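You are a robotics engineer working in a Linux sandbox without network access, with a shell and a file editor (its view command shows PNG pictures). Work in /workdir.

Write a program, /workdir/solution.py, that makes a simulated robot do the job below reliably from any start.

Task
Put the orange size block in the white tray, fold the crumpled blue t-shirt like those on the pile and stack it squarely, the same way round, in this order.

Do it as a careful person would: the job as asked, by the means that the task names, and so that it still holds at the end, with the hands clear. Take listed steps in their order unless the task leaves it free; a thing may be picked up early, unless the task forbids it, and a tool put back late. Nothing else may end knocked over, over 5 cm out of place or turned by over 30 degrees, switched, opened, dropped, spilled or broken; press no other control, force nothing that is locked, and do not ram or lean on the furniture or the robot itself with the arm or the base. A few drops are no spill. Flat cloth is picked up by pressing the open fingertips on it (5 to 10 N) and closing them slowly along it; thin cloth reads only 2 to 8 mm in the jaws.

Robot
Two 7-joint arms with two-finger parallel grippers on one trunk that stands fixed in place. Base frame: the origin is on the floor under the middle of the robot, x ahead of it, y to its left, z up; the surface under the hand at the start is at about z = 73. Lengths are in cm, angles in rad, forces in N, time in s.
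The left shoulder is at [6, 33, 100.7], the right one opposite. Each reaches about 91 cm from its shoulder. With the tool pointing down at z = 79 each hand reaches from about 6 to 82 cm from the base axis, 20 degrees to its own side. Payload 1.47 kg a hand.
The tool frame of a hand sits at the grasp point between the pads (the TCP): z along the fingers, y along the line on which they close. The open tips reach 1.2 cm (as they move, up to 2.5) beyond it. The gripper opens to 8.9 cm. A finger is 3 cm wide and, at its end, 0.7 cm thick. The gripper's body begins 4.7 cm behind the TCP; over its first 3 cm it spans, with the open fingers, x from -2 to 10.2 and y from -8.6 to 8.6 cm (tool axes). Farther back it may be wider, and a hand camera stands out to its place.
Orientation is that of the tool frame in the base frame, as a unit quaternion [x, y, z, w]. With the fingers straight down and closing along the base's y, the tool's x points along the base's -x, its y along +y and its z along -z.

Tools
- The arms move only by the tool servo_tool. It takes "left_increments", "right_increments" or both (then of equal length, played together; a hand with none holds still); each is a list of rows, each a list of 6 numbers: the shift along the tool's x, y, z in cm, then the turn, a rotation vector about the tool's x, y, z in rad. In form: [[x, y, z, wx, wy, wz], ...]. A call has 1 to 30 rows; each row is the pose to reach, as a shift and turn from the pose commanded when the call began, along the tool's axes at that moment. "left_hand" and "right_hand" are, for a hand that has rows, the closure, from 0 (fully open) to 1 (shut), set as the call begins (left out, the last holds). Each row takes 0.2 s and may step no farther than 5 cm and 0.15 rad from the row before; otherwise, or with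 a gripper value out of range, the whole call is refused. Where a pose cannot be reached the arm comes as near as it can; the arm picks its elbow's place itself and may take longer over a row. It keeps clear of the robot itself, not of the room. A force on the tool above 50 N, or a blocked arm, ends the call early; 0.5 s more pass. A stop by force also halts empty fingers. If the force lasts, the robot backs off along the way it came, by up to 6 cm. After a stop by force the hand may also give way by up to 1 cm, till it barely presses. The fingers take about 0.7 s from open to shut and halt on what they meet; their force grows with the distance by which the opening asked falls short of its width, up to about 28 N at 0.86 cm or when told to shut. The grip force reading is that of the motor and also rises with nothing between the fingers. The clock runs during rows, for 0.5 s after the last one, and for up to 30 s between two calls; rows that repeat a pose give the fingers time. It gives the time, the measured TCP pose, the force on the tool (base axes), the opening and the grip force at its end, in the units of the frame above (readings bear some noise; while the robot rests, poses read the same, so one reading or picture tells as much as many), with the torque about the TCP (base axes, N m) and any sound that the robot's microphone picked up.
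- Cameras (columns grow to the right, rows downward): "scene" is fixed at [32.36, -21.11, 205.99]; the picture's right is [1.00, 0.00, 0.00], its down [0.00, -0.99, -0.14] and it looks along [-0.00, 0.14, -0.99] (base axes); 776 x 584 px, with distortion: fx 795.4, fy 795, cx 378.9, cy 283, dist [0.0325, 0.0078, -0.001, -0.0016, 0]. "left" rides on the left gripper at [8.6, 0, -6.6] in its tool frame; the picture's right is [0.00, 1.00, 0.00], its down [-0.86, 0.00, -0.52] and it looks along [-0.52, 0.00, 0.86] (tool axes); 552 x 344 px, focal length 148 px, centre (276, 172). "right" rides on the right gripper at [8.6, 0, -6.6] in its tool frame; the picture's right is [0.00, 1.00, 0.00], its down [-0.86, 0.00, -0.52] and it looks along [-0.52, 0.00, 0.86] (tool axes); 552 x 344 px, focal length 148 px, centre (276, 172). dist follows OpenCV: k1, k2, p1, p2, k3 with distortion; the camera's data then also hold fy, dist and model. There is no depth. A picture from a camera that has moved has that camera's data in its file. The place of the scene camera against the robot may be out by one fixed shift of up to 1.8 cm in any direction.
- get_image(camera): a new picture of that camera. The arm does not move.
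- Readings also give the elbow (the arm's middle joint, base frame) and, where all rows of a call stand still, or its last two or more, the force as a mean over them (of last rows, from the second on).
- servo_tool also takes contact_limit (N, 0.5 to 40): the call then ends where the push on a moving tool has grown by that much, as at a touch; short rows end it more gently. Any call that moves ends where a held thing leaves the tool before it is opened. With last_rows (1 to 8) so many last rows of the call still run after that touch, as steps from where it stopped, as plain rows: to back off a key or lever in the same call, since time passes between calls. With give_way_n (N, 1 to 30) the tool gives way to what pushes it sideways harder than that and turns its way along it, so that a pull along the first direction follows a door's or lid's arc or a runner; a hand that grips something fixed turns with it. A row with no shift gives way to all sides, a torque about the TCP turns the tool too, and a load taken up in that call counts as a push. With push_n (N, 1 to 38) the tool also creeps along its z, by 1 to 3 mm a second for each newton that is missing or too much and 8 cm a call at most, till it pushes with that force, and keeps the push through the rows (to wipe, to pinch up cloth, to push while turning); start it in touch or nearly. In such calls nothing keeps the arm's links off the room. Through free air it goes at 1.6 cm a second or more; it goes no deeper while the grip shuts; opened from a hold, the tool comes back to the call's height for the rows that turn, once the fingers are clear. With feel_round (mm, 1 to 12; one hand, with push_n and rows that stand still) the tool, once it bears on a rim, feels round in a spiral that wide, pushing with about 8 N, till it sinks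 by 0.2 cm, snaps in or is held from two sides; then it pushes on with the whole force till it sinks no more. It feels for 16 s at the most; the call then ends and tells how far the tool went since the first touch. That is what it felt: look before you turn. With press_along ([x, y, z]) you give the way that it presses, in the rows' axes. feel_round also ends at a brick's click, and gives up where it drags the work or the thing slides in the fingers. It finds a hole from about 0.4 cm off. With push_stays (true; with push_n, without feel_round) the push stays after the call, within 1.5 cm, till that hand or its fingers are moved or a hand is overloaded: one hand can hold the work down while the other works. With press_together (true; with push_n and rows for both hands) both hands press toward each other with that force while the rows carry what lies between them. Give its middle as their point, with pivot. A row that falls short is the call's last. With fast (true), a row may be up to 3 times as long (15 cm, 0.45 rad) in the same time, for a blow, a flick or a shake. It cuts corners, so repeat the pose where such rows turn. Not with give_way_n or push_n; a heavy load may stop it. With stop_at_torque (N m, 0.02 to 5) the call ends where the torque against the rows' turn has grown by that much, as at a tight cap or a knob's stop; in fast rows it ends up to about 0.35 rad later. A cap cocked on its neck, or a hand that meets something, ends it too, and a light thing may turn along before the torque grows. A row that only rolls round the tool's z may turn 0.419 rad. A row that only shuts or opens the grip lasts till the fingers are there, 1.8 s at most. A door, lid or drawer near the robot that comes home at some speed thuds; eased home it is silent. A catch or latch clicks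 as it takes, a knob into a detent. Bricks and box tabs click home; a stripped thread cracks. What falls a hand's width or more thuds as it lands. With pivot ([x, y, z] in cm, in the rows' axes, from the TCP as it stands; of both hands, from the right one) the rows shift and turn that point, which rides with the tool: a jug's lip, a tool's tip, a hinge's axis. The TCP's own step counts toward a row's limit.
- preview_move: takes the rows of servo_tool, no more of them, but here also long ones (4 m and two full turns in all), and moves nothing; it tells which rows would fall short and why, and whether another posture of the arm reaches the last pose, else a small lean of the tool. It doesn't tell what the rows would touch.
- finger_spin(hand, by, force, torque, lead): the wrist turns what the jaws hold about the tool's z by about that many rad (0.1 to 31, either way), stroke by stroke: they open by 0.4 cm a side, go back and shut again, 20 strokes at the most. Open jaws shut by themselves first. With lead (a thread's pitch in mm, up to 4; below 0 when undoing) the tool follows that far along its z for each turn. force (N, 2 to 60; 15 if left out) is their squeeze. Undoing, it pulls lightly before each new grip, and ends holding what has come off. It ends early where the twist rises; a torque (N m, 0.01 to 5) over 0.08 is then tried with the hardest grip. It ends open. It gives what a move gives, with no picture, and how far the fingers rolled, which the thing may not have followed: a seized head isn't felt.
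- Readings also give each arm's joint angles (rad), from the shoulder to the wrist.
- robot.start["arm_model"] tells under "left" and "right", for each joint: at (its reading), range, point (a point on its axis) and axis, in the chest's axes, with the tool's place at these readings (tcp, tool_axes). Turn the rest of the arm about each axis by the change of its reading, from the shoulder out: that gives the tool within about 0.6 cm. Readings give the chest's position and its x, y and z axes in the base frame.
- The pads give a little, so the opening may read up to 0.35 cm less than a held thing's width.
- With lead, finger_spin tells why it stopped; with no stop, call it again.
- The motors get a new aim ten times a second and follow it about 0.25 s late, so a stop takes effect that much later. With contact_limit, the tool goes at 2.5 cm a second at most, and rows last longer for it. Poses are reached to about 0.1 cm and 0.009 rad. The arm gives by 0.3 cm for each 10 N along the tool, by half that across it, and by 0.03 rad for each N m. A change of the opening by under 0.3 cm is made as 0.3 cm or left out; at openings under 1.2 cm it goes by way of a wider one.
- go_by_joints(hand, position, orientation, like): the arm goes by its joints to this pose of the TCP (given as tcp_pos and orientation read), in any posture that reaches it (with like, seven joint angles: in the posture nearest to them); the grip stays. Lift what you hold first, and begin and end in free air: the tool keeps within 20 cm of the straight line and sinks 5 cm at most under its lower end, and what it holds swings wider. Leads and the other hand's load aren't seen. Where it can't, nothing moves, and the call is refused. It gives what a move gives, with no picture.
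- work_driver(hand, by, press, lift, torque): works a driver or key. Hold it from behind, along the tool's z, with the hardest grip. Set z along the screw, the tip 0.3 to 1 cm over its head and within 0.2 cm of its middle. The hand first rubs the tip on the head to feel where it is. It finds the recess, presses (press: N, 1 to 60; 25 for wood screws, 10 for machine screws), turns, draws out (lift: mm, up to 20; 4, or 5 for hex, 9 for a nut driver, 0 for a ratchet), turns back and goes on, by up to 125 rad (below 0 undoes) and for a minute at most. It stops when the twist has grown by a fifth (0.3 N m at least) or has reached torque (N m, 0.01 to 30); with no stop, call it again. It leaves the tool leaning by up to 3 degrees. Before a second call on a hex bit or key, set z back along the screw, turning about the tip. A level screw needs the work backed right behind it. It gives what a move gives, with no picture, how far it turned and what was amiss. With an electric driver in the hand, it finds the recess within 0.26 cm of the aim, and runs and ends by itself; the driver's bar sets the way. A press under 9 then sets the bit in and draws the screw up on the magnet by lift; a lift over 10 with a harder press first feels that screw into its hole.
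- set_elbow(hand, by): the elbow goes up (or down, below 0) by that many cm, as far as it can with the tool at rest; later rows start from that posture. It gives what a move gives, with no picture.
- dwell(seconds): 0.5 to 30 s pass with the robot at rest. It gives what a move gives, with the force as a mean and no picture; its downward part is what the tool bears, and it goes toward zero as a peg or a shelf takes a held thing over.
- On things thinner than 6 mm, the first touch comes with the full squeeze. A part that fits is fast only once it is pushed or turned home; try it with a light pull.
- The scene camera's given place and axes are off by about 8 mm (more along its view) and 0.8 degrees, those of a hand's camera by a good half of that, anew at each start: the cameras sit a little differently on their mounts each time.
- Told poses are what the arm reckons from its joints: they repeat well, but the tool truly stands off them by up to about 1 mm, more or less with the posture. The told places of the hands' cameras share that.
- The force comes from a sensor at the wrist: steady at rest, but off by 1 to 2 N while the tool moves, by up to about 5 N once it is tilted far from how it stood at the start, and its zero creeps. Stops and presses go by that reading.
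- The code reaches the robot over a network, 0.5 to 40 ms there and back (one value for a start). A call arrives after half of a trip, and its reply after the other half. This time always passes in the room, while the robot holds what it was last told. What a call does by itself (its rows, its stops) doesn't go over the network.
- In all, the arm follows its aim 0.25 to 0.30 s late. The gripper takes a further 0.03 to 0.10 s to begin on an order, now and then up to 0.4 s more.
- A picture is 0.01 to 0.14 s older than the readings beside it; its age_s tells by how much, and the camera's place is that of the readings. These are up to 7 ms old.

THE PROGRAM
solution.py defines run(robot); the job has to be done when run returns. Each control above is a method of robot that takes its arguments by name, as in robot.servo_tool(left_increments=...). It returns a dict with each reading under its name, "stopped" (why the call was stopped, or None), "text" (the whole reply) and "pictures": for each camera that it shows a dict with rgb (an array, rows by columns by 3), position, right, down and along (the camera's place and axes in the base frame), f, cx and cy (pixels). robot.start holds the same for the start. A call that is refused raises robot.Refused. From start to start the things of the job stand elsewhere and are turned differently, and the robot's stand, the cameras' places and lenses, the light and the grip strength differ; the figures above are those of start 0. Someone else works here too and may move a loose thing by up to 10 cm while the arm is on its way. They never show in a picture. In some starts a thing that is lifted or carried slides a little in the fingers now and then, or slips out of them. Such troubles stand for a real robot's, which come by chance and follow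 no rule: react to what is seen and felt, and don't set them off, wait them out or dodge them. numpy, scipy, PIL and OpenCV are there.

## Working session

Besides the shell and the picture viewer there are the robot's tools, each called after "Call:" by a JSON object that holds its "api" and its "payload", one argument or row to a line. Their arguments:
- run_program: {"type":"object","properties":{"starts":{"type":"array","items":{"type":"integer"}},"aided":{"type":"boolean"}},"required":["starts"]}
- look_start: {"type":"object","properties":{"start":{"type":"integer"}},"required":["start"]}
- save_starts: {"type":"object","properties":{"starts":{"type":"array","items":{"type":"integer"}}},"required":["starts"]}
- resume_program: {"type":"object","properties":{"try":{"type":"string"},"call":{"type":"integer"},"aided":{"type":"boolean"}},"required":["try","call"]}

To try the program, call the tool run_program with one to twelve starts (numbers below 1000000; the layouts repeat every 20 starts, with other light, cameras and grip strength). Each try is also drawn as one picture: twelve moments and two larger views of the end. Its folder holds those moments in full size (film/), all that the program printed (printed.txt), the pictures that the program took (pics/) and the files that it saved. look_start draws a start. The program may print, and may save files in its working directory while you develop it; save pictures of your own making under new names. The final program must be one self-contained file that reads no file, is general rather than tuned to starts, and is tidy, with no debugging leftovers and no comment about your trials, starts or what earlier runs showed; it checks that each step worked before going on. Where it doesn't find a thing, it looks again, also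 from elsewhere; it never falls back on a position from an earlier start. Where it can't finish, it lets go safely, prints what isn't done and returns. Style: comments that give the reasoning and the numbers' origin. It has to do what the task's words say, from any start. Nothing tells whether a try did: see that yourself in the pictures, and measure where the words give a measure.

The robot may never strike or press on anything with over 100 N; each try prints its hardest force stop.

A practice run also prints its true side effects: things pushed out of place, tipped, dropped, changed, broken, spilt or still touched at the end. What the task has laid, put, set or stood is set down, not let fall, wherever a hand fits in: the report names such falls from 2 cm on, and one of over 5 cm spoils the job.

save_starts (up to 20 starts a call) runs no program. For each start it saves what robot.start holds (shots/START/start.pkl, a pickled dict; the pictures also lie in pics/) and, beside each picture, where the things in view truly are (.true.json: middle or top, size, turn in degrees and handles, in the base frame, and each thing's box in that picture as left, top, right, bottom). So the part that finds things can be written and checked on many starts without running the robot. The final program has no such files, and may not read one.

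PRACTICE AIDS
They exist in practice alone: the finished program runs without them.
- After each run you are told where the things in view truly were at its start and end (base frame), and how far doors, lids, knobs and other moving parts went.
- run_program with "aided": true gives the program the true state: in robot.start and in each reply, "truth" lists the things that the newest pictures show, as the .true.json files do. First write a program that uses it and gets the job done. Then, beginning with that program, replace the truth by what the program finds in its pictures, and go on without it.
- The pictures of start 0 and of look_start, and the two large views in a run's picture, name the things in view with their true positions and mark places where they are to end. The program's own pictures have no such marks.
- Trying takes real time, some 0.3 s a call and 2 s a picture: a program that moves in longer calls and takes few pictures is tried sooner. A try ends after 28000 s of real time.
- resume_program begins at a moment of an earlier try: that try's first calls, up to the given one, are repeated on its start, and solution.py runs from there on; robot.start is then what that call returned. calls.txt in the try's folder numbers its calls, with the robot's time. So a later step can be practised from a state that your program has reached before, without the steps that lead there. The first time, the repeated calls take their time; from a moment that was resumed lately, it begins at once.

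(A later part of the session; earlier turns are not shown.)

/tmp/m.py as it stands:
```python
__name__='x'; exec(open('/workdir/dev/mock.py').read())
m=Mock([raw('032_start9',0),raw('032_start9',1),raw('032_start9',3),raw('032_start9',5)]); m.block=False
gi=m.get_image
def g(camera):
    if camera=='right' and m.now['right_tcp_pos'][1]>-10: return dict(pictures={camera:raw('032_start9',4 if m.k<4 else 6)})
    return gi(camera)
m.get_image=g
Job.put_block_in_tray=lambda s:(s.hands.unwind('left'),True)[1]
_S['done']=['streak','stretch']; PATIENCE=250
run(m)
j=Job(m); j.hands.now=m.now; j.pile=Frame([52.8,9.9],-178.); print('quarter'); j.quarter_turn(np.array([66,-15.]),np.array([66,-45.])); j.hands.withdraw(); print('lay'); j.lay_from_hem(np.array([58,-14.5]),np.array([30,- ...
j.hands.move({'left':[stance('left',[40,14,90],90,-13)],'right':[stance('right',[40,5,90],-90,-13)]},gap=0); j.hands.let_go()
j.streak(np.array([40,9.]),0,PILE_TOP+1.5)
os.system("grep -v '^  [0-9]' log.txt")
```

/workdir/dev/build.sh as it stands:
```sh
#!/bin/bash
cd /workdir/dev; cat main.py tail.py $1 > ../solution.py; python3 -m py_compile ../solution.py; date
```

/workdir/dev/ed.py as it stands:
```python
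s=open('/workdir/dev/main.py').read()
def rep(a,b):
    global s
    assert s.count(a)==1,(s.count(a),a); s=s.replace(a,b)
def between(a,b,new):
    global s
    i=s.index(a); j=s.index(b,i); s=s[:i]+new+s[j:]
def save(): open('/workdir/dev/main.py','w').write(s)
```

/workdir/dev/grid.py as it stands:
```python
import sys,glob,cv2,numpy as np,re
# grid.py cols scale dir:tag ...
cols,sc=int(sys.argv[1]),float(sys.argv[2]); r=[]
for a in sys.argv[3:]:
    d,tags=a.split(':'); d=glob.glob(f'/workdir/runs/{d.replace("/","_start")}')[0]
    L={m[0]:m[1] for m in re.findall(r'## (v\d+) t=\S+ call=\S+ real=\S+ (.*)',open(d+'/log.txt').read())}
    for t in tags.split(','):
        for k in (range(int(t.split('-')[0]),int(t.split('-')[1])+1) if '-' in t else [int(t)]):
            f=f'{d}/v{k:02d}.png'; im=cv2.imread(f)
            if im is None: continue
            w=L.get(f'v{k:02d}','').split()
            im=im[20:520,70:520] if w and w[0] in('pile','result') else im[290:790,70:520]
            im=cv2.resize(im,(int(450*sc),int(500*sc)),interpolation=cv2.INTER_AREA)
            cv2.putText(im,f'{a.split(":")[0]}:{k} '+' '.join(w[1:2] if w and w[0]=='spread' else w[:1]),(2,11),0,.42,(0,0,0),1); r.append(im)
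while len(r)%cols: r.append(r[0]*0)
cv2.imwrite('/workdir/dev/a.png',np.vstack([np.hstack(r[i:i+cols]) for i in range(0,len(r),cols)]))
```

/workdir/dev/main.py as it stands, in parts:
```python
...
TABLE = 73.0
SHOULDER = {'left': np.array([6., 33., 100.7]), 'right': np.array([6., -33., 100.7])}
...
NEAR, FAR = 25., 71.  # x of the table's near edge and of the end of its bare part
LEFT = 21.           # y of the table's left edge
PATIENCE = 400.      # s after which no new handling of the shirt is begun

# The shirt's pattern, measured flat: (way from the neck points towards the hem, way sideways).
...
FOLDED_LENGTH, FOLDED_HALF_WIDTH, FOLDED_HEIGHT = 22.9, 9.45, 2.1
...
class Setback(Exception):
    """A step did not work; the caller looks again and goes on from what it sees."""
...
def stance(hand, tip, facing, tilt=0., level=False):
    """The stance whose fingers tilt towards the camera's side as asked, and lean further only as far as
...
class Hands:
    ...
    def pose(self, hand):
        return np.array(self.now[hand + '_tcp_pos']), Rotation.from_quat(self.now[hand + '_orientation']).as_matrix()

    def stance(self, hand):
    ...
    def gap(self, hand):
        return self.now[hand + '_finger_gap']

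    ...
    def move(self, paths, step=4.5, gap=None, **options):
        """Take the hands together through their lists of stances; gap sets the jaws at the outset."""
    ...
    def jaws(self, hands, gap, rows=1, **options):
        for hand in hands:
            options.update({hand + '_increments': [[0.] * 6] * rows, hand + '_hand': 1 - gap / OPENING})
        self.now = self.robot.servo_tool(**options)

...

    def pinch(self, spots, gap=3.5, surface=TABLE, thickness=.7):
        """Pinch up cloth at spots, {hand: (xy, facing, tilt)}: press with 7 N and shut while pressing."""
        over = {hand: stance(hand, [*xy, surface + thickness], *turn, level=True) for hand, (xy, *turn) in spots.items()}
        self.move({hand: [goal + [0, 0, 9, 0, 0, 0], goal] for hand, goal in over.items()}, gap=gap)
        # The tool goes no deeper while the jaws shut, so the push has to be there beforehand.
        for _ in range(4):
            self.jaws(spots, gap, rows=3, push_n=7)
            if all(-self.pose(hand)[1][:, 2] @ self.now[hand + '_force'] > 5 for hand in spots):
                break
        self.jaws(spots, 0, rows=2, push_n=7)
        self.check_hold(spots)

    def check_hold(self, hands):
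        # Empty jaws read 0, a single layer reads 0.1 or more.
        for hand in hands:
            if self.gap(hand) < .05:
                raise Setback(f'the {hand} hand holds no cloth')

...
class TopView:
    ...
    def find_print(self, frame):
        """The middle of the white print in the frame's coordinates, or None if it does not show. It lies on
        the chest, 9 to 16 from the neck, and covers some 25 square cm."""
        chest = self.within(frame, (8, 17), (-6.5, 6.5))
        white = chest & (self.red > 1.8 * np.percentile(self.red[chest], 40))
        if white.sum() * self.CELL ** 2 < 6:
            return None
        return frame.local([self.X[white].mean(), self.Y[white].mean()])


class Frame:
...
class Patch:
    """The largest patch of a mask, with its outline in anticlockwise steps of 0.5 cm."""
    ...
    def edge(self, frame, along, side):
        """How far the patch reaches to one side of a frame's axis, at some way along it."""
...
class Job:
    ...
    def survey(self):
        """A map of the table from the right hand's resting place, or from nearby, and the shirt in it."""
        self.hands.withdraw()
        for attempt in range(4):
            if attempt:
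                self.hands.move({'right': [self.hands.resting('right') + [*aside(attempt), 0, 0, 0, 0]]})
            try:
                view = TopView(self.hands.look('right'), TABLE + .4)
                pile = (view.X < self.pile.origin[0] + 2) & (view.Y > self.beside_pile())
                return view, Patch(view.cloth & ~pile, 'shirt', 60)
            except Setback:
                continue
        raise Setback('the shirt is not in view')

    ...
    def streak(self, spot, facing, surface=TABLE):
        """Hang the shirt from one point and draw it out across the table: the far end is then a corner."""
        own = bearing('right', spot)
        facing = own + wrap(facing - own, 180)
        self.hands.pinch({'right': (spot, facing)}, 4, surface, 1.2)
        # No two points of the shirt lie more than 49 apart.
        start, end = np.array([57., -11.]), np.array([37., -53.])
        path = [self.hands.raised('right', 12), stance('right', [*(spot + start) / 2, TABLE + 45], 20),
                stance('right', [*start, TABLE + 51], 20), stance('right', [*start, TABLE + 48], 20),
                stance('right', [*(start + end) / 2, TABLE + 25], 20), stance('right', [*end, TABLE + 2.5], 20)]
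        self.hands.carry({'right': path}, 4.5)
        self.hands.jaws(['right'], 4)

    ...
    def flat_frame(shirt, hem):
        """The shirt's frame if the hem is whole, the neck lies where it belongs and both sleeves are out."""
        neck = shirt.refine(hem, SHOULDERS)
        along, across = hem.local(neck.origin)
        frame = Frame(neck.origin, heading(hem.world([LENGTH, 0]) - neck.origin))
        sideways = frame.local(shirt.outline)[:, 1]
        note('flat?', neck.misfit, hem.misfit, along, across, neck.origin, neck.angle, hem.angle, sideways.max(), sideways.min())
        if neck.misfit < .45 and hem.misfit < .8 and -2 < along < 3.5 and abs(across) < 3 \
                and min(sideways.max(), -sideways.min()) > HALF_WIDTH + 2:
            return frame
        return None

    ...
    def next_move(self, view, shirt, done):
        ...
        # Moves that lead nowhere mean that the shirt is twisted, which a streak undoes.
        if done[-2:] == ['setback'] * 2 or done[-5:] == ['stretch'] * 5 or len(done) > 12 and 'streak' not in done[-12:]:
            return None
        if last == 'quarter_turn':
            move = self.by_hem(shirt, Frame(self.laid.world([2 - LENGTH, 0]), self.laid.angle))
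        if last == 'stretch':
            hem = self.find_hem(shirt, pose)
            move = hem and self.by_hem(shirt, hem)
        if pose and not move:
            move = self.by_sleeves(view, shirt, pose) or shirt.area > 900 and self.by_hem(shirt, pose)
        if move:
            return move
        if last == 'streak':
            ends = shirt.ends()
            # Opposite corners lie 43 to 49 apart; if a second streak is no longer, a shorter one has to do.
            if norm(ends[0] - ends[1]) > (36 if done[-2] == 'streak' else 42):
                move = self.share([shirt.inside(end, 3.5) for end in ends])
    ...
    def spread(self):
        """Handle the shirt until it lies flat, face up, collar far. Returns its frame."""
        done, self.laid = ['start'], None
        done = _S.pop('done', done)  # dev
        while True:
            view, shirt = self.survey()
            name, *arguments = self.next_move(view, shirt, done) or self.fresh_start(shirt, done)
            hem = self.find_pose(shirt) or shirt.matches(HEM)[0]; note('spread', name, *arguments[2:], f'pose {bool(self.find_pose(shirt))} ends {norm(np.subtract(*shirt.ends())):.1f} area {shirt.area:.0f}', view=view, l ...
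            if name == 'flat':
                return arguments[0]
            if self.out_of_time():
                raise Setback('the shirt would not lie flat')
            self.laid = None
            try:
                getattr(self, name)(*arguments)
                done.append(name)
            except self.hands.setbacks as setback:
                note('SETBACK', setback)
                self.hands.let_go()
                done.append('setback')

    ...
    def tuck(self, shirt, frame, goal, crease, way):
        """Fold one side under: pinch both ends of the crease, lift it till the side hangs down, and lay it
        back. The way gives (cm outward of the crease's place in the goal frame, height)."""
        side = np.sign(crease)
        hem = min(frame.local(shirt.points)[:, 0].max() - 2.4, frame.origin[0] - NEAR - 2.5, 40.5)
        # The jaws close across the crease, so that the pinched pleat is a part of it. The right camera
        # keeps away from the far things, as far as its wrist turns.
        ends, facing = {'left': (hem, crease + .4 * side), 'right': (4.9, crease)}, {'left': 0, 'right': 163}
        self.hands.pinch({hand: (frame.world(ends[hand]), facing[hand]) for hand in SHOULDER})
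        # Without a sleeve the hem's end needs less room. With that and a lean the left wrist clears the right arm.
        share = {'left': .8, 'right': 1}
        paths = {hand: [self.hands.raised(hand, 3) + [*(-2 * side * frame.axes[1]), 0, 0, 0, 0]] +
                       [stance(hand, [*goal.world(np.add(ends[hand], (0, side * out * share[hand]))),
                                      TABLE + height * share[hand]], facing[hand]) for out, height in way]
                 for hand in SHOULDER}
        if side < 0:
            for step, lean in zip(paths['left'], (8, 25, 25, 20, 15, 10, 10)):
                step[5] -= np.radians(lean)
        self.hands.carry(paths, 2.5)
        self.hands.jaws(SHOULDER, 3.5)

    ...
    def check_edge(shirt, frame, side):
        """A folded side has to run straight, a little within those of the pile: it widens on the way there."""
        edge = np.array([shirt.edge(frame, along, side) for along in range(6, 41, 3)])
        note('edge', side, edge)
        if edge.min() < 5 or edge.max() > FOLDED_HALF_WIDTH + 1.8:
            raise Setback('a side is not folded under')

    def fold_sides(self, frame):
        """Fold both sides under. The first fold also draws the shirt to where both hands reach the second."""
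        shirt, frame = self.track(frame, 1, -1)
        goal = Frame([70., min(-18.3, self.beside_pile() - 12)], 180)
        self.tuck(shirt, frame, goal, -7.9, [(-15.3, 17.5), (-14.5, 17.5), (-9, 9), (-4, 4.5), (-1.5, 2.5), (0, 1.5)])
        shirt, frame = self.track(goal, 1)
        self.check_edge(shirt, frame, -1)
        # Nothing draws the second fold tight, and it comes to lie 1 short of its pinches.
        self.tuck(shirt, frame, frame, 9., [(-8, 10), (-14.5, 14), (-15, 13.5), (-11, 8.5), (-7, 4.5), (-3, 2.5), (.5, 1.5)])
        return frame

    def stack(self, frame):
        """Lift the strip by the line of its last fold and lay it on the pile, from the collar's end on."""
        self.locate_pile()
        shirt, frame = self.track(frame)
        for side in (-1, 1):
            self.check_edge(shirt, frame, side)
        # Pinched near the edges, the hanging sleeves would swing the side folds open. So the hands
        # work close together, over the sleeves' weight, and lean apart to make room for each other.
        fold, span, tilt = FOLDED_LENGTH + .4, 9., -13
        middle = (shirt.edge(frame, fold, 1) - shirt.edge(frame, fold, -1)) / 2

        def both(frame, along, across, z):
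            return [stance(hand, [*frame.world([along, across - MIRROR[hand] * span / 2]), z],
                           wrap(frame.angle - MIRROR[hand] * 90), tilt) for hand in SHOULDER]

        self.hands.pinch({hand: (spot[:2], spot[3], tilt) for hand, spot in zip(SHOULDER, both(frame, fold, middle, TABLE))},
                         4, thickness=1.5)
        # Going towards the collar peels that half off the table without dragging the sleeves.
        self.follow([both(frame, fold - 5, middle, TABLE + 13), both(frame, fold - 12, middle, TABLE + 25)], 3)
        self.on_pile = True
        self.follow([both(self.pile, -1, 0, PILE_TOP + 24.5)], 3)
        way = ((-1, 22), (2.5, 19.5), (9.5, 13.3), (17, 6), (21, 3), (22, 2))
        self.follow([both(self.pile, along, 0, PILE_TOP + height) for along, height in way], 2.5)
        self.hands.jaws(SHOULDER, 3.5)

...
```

```bash
cd /workdir; cat dev/zoom.py; grep -h " edge " runs/035_start{11,15,16,17,22,23,25,29,30,34}/log.txt | sed 's/.*edge//' | head -40; python3 dev/grid.py 6 0.66 035/11:10,11 035/15:10,11 035/16:9,10 035/17:19,20 035/22:15,16 035/23:12,13 035/29:14,15 035/30:10,11 035/34:19,20
```

```text
import sys,glob,cv2,numpy as np,re
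# zoom.py cols scale run/start:tags ... : enlarged crops of the raw top views with 5 cm ticks
cols,sc=int(sys.argv[1]),float(sys.argv[2]); r=[]
for a in sys.argv[3:]:
    d,tags=a.split(':'); d=glob.glob(f'/workdir/runs/{d.replace("/","_start")}')[0]
    L={m[0]:m[1] for m in re.findall(r'## (v\d+) t=\S+ call=\S+ real=\S+ (.*)',open(d+'/log.txt').read())}
    for t in tags.split(','):
        for k in (range(int(t.split('-')[0]),int(t.split('-')[1])+1) if '-' in t else [int(t)]):
            im=cv2.imread(f'{d}/raw_v{k:02d}.png')
            if im is None: continue
            w=L.get(f'v{k:02d}','').split()
            x0,y1,n=(20,28,160) if w and w[0] in('pile','result') else (22,-1,216)
            c0=int((x0-10)*4); r0=440-int((y1+75)*4); im=im[r0:r0+n,c0:c0+n]; S=int(400*sc); im=cv2.resize(im,(S,S),interpolation=cv2.INTER_CUBIC)
            im=np.clip((im/255.)**.75*255,0,255).astype(np.uint8); q=S/n*4
            for x in range(25,80,5):
                for y in range(-60,30,5): cv2.circle(im,(int((x-x0)*q),int((y1-y)*q)),1+(x%10==0 and y%10==0),(0,0,255),-1)
            cv2.putText(im,f'{a.split(":")[0]}:{k} '+' '.join(w[1:2] if w and w[0]=='spread' else w[:1]),(2,11),0,.42,(0,0,0),1); r.append(im)
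while len(r)%cols: r.append(r[0]*0)
cv2.imwrite('/workdir/dev/a.png',np.vstack([np.hstack(r[i:i+cols]) for i in range(0,len(r),cols)]))
 -1 [9.0, 9.3, 9.2, 9.0, 9.0, 8.9, 8.9, 8.9, 9.1, 9.1, 9.1, 8.8]
 -1 [9.6, 10.1, 10.1, 9.8, 9.8, 9.8, 9.8, 10.0, 10.0, 10.0, 9.9, 9.7]
 1 [8.9, 8.9, 8.9, 8.9, 9.0, 9.2, 9.2, 9.3, 9.0, 9.1, 9.1, 8.7]
 -1 [8.8, 8.8, 8.8, 8.7, 8.5, 8.1, 7.8, 7.5, 7.4, 7.2, 7.3, 7.2]
 -1 [9.0, 9.2, 9.4, 9.3, 9.2, 9.1, 8.9, 8.6, 8.5, 8.1, 8.0, 7.6]
 1 [9.3, 8.9, 8.9, 8.9, 9.1, 9.2, 9.3, 9.2, 9.3, 9.3, 9.3, 9.2]
 -1 [7.7, 8.1, 8.2, 8.3, 8.2, 8.2, 8.1, 7.8, 7.7, 7.7, 7.8, 7.8]
 -1 [8.4, 8.8, 8.8, 8.7, 8.9, 8.6, 8.5, 8.2, 8.1, 8.1, 8.0, 8.0]
 1 [8.8, 8.6, 8.5, 8.3, 8.3, 8.2, 8.3, 8.3, 8.4, 8.4, 8.5, 8.4]
 -1 [8.9, 9.3, 9.5, 9.4, 9.3, 9.2, 8.9, 8.8, 8.7, 8.4, 8.0, 7.7]
 -1 [11.0, 11.0, 11.1, 10.9, 10.7, 10.5, 10.4, 10.1, 9.8, 9.4, 9.1, 8.7]
 1 [8.7, 8.6, 9.0, 8.8, 8.9, 8.8, 8.8, 8.9, 8.8, 8.8, 8.7, 8.5]
 -1 [7.6, 8.0, 7.9, 7.8, 7.5, 7.3, 7.2, 7.1, 6.7, 6.6, 6.3, 6.1]
 -1 [8.7, 9.2, 9.1, 8.9, 8.8, 8.9, 8.8, 8.7, 8.6, 8.5, 8.1, 7.8]
 1 [10.1, 10.1, 8.5, 8.4, 8.5, 8.6, 8.5, 8.5, 8.3, 8.3, 8.1, 8.0]
 -1 [7.5, 7.6, 7.4, 7.0, 6.5, 6.4, 6.4, 6.5, 6.4, 6.0, 5.9, 5.8]
 -1 [8.7, 8.6, 8.5, 8.6, 8.4, 8.4, 8.3, 8.2, 8.1, 7.9, 7.8, 7.9]
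 1 [9.0, 8.9, 9.0, 8.8, 8.7, 8.7, 8.6, 8.6, 8.5, 8.3, 8.3, 8.3]
 -1 [8.2, 8.4, 8.4, 8.1, 8.1, 8.1, 7.8, 8.0, 7.9, 7.8, 7.7, 7.7]
 -1 [8.9, 9.2, 9.2, 9.2, 9.1, 9.1, 9.1, 9.1, 9.1, 9.1, 9.0, 9.0]
 1 [9.3, 9.1, 9.3, 9.4, 9.4, 9.4, 9.4, 9.2, 9.2, 9.0, 9.0, 8.7]
 -1 [8.6, 9.0, 9.0, 8.7, 8.6, 8.5, 8.5, 8.4, 8.3, 8.0, 8.2, 7.9]
 -1 [9.9, 10.3, 10.5, 10.4, 10.3, 10.3, 10.2, 9.9, 9.9, 9.6, 9.5, 9.4]
 1 [8.9, 8.8, 8.7, 8.6, 8.7, 8.7, 8.8, 8.9, 8.9, 9.3, 9.8, 11.3]
 -1 [7.3, 7.5, 7.3, 7.1, 7.0, 6.9, 6.6, 6.5, 6.2, 6.1, 6.0, 5.8]
 -1 [8.5, 8.5, 8.4, 8.1, 8.0, 8.0, 7.9, 7.8, 7.5, 7.4, 7.3, 7.0]
 1 [9.6, 9.3, 9.3, 9.2, 9.3, 9.3, 9.4, 9.5, 9.5, 9.4, 9.5, 9.5]
 -1 [7.9, 8.3, 8.1, 7.8, 7.7, 7.6, 7.6, 7.3, 7.2, 7.2, 6.9, 6.8]
 -1 [9.3, 9.5, 9.5, 9.4, 9.1, 9.1, 9.0, 9.0, 8.9, 8.9, 8.8, 8.8]
 1 [10.7, 9.7, 8.5, 8.6, 8.6, 8.7, 8.7, 8.6, 8.6, 8.7, 8.7, 8.5]
 -1 [8.2, 8.4, 8.1, 8.2, 7.9, 7.8, 7.7, 7.4, 7.3, 7.0, 6.9, 6.6]
 -1 [9.0, 9.2, 9.1, 9.2, 9.2, 9.1, 9.0, 9.0, 8.9, 8.6, 8.5, 8.1]
 1 [8.7, 8.3, 8.4, 8.5, 8.6, 8.6, 8.5, 8.5, 8.4, 8.5, 8.5, 8.4]
```

View /workdir/dev/a.png

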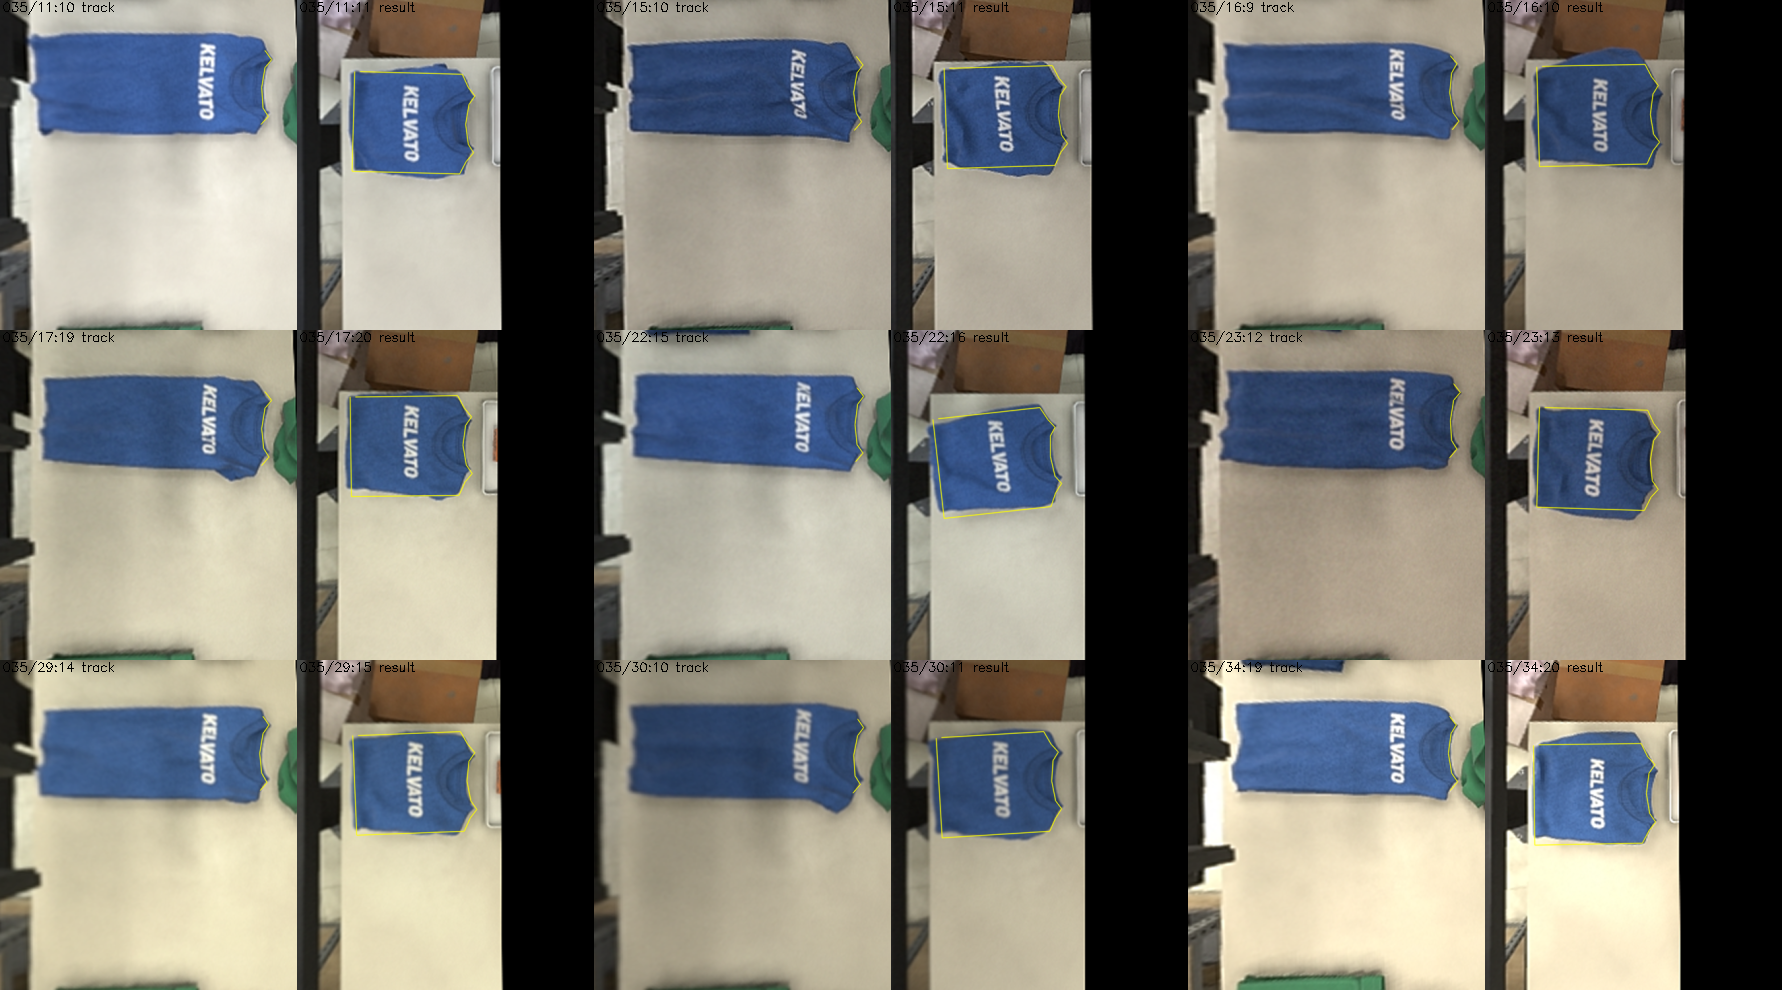

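```bash
cd /workdir; cat > /tmp/e.py <<'EOF'
exec(open('/workdir/dev/ed.py').read())
rep("        if pose and not move:","        if pose and not move and last != 'streak':")
rep("hem.misfit < .8 and -2","hem.misfit < .9 and -2")
rep("""LEFT = 21.           # y of the table's left edge
""","""LEFT = 21.           # y of the table's left edge
RIGHT = -58.         # y beyond which a hand on the table would touch the other pile
""")
rep("Patch(view.cloth & ~pile, 'shirt', 60)","Patch(view.cloth & ~pile & (view.Y > RIGHT), 'shirt', 60)")
rep("np.array([57., -11.]), np.array([37., -53.])","np.array([58., -10.5]), np.array([38.5, -51.5])")
between("    def pinch(self","    def check_hold",'''    def pinch(self, spots, gap=3.5, surface=TABLE, thickness=.7):
        """Pinch up cloth at spots, {hand: (xy, facing, tilt)}: press with 7 N and shut while pressing."""
        over = {hand: stance(hand, [*xy, surface + thickness], *turn, level=True) for hand, (xy, *turn) in spots.items()}
        self.move({hand: [goal + [0, 0, 9, 0, 0, 0], goal] for hand, goal in over.items()}, gap=gap)
        self.gather(spots, gap, 7)

    def gather(self, hands, gap, push):
        # The tool goes no deeper while the jaws shut, so the push has to be there beforehand.
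        for _ in range(4):
            self.jaws(hands, gap, rows=3, push_n=push)
            if all(-self.pose(hand)[1][:, 2] @ self.now[hand + '_force'] > push - 2 for hand in hands):
                break
        self.jaws(hands, 0, rows=2, push_n=push)
        self.check_hold(hands)

''')
rep('''                         4, thickness=1.5)
''','''                         5, thickness=1.5)
        # The doubled body reads 0.4 to 0.5 in the jaws. A side's flap that is not caught with it falls open.
        for opening in (6, 5, 7):
            thin = [hand for hand in SHOULDER if self.hands.gap(hand) < .56]
            note('stack gaps', self.hands.gap('left'), self.hands.gap('right'))
            if thin:
                self.hands.gather(thin, opening, 9.5)
''')
rep('''        back. The way gives (cm outward of the crease's place in the goal frame, height)."""
        side = np.sign(crease)
''','''        back. The crease is given sideways at the neck and at the hem; the way as (cm outward of the
        crease's place in the goal frame, height)."""
        side = np.sign(crease[0])
''')
rep("{'left': (hem, crease + .4 * side), 'right': (4.9, crease)}","{'left': (hem, crease[1]), 'right': (4.9, crease[0])}")
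rep('''        if edge.min() < 5 or edge.max() > FOLDED_HALF_WIDTH + 1.8:
            raise Setback('a side is not folded under')
''','''        # The last of these points goes under the middle of the stack, where a curl does no harm.
        if edge.min() < 4.5 or edge[:-1].max() > FOLDED_HALF_WIDTH + 1.8:
            raise Setback('a side is not folded under')
        return edge
''')
rep("self.tuck(shirt, frame, goal, -7.9, [","self.tuck(shirt, frame, goal, (-7, -8), [")
between("        self.check_edge(shirt, frame, -1)\n        # Nothing","        return frame\n\n    def stack",'''        edge = self.check_edge(shirt, frame, -1)
        # The chest's end spreads by 3.5 on the way to the pile, so it is folded to 15.5 and the hem's end to 16.
        # The second crease makes up for most of the first one's error, but keeps off the collar.
        crease = np.clip((8, 9) - .7 * (np.array([edge[:4].mean(), edge[-4:].mean()]) - (7.4, 7)), 7, 9.5)
        self.tuck(shirt, frame, frame, crease, [(-8, 10), (-14.5, 14), (-15, 13.5), (-11, 8.5), (-7, 4.5), (-3, 2.5), (.5, 1.5)])
''')
save()
EOF
python3 /tmp/e.py; cat > dev/once.py <<'EOF'
_note = note
def note(*a, **k):
    if a[0] == 'track': _S['folded'] = True
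    _note(*a, **k)
Job.out_of_time = lambda self: _S.get('folded') or self.hands.now['time_s'] > 380
EOF
dev/build.sh once.py; cat dev/mock.py | head -70; python3 /tmp/m.py 2>&1 | tail -30
```

```text
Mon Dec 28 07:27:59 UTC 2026
import pickle,sys,os,copy
os.makedirs('/tmp/mock',exist_ok=True); os.chdir('/tmp/mock'); os.system('rm -f /tmp/mock/*')
exec(open('/workdir/dev/main.py').read()); exec(open('/workdir/dev/tail.py').read())
sys.path.insert(0,'/workdir/dev'); from kin import Arm as KArm
def old(f,flip=False,base='/workdir/runs/009_start1/o1.png'):
    im=cv2.imread('/workdir/runs/'+f)[...,::-1].copy()
    if flip:
        a=im[140:340,30:228].copy(); im[140:340,30:228]=a[::-1,::-1]
    return dict(rgb=im,position=[55,-27.5,10073.],right=[1,0,0],down=[0,-1,0],along=[0,0,-1],f=40000,cx=160.5,cy=230.5)
def raw(d,k):
    return dict(rgb=cv2.imread(f'/workdir/runs/{d}/raw_v{k:02d}.png')[::-1,:,::-1].copy(),position=[52.5,-20,100073.],right=[1,0,0],down=[0,1,0],along=[0,0,-1],f=400000,cx=170.5,cy=220.5)
class Mock:
    class Refused(Exception): pass
    def __init__(s,seq):
        s.start=pickle.load(open('/workdir/shots/1/start.pkl','rb')); s.now=dict(s.start); s.seq=seq; s.k=0
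        s.arm={h:KArm(s.start,h) for h in SHOULDER}; s.block=True; s.t=0
    def put(s,h,p,R,q0=None):
        q0=np.array(s.now[h+'_joint angles']) if q0 is None else q0
        q,e,e2=s.arm[h].ik(p,R,q0,None,25)
        if e>.7 or e2>.03: print('IK short',s.t,h,p.round(1),round(e,1),round(e2,2),q.round(2))
        cam=p+R@[10.2,0,-4.7]
        if cam[2]<74: print('camera low',s.t,h,cam)
        s.now[h+'_tcp_pos']=p.tolist(); s.now[h+'_orientation']=Rotation.from_matrix(R).as_quat().tolist(); s.now[h+'_joint angles']=q.tolist()
    def servo_tool(s,**kw):
        s.now=dict(s.now); n=0; rel=False
        for h in SHOULDER:
            if h+'_increments' in kw:
                rows=np.array(kw[h+'_increments']); n=len(rows); assert 1<=n<=30
                prev=np.zeros(6)
                p=np.array(s.now[h+'_tcp_pos']); R=Rotation.from_quat(s.now[h+'_orientation']).as_matrix()
                for r in rows:
                    assert norm(r[:3]-prev[:3])<=5,(norm(r[:3]-prev[:3]),h)
                    assert (Rotation.from_rotvec(prev[3:]).inv()*Rotation.from_rotvec(r[3:])).magnitude()<=.15
                    prev=r; s.put(h,p+R@r[:3],R@Rotation.from_rotvec(r[3:]).as_matrix())
                if h+'_hand' in kw:
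                    g=(1-kw[h+'_hand'])*8.9; assert 0<=kw[h+'_hand']<=1
                    if g>1 and s.now[h+'_finger_gap']==.3: rel=True
                    s.now[h+'_finger_gap']=max(g,3.4 if s.block else .3)
        s.k+=rel; s.t+=n*.2+.5; s.now['time_s']=round(s.t,1); s.now['stopped']=None
        return s.now
    def go_by_joints(s,hand,position,orientation,like):
        s.now=dict(s.now); s.put(hand,np.array(position),Rotation.from_quat(orientation).as_matrix(),np.array(like)); s.block=False; return s.now
    def get_image(s,camera):
        if camera=='left' or s.now['right_tcp_pos'][1]>-10: p=s.start['pictures']['left']
        else: p=s.seq[min(s.k,len(s.seq)-1)]
        return dict(pictures={camera:p})
if __name__=='__main__':
    seq=[raw(*a) for a in [('015_start9',1),('019_start9',5),('019_start9',6),('019_start9',7),('019_start9',1),('019_start9',2),('019_start9',3)]]+[old('009_start1/o1.png',1)]+[old('009_start1/o2.png',1),old('009_start1/o2.png',1),old('012_start1/o1.png',1),old('012_start1/o1.png',1),old('012_start1/o2.png',1),old('014_start1/o1.png',1)]
    n=[0]
    def bit(self,p): n[0]+=1; return n[0]>1
    Job.block_in_tray=bit
    run(Mock(seq)); os.system("grep -v '^  [0-9]' log.txt")
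## v00 t=2 call=5 real=0 pile [52.8, 10.0] -177.93 0.58 [11.9, -0.1]
Traceback (most recent call last):
  File "<string>", line 46, in run
  File "<string>", line 921, in run
  File "<string>", line 916, in do
  File "<string>", line 901, in fold_and_stack
  File "<string>", line 768, in spread
  File "<string>", line 738, in next_move
  File "<string>", line 663, in find_hem
  File "<string>", line 655, in expected_hem
AttributeError: 'NoneType' object has no attribute 'local'

END t=5 real=0
quarter
lay
```

```bash
cd /workdir; sed -i "s/done = _S.pop('done', done)  # dev/done = _S.pop('done', done); self.laid = _S.pop('laid', None)  # dev/" dev/main.py; sed -i "s/^_S\['done'\]=\['streak','stretch'\];/_S['done']=['streak','stretch']; _S['laid']=Frame([66,-30],180);/" /tmp/m.py; python3 /tmp/m.py 2>&1 | tail -30; dev/build.sh once.py
```

```text
## v00 t=2 call=5 real=0 pile [52.8, 10.0] -177.93 0.58 [11.9, -0.1]
## v01 t=5 call=7 real=1 spread lay_from_hem pose True ends 48.1 area 1125
##  t=27 call=18 real=2 flat? 0.20 0.26 -0.01 -1.90 [69.2, -29.2] -178.91 178.79 21.47 -19.14
## v02 t=27 call=18 real=2 spread flat pose True ends 49.0 area 1391
## v03 t=27 call=19 real=2 track [69.2, -29.2] -178.26 0.20
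## v04 t=47 call=29 real=3 track [70.2, -16.8] -179.43 0.19
##  t=47 call=29 real=3 edge -1 [8.5, 8.3, 7.8, 7.6, 7.6, 7.6, 7.4, 7.4, 7.2, 7.3, 7.3, 7.2]
## v05 t=71 call=41 real=4 pile [52.8, 10.0] -177.93 0.58 [11.9, -0.1]
## v06 t=73 call=43 real=4 track [69.7, -18.9] 177.30 0.25
##  t=73 call=43 real=4 edge -1 [7.8, 7.6, 7.8, 7.9, 7.9, 8.0, 7.8, 7.8, 7.8, 7.9, 7.9, 7.9]
##  t=73 call=43 real=4 edge 1 [7.4, 7.4, 7.4, 7.1, 7.0, 7.2, 7.2, 7.2, 7.2, 7.1, 7.1, 7.1]
##  t=82 call=49 real=4 stack gaps 0.30 0.30
##  t=88 call=54 real=4 stack gaps 0.30 0.30
##  t=93 call=59 real=5 stack gaps 0.30 0.30
## v07 t=114 call=72 real=5 result 0.75 23.80 -8.66 9.54 [11.5, -0.2]
END t=116 real=6
quarter
lay
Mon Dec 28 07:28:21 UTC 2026
```

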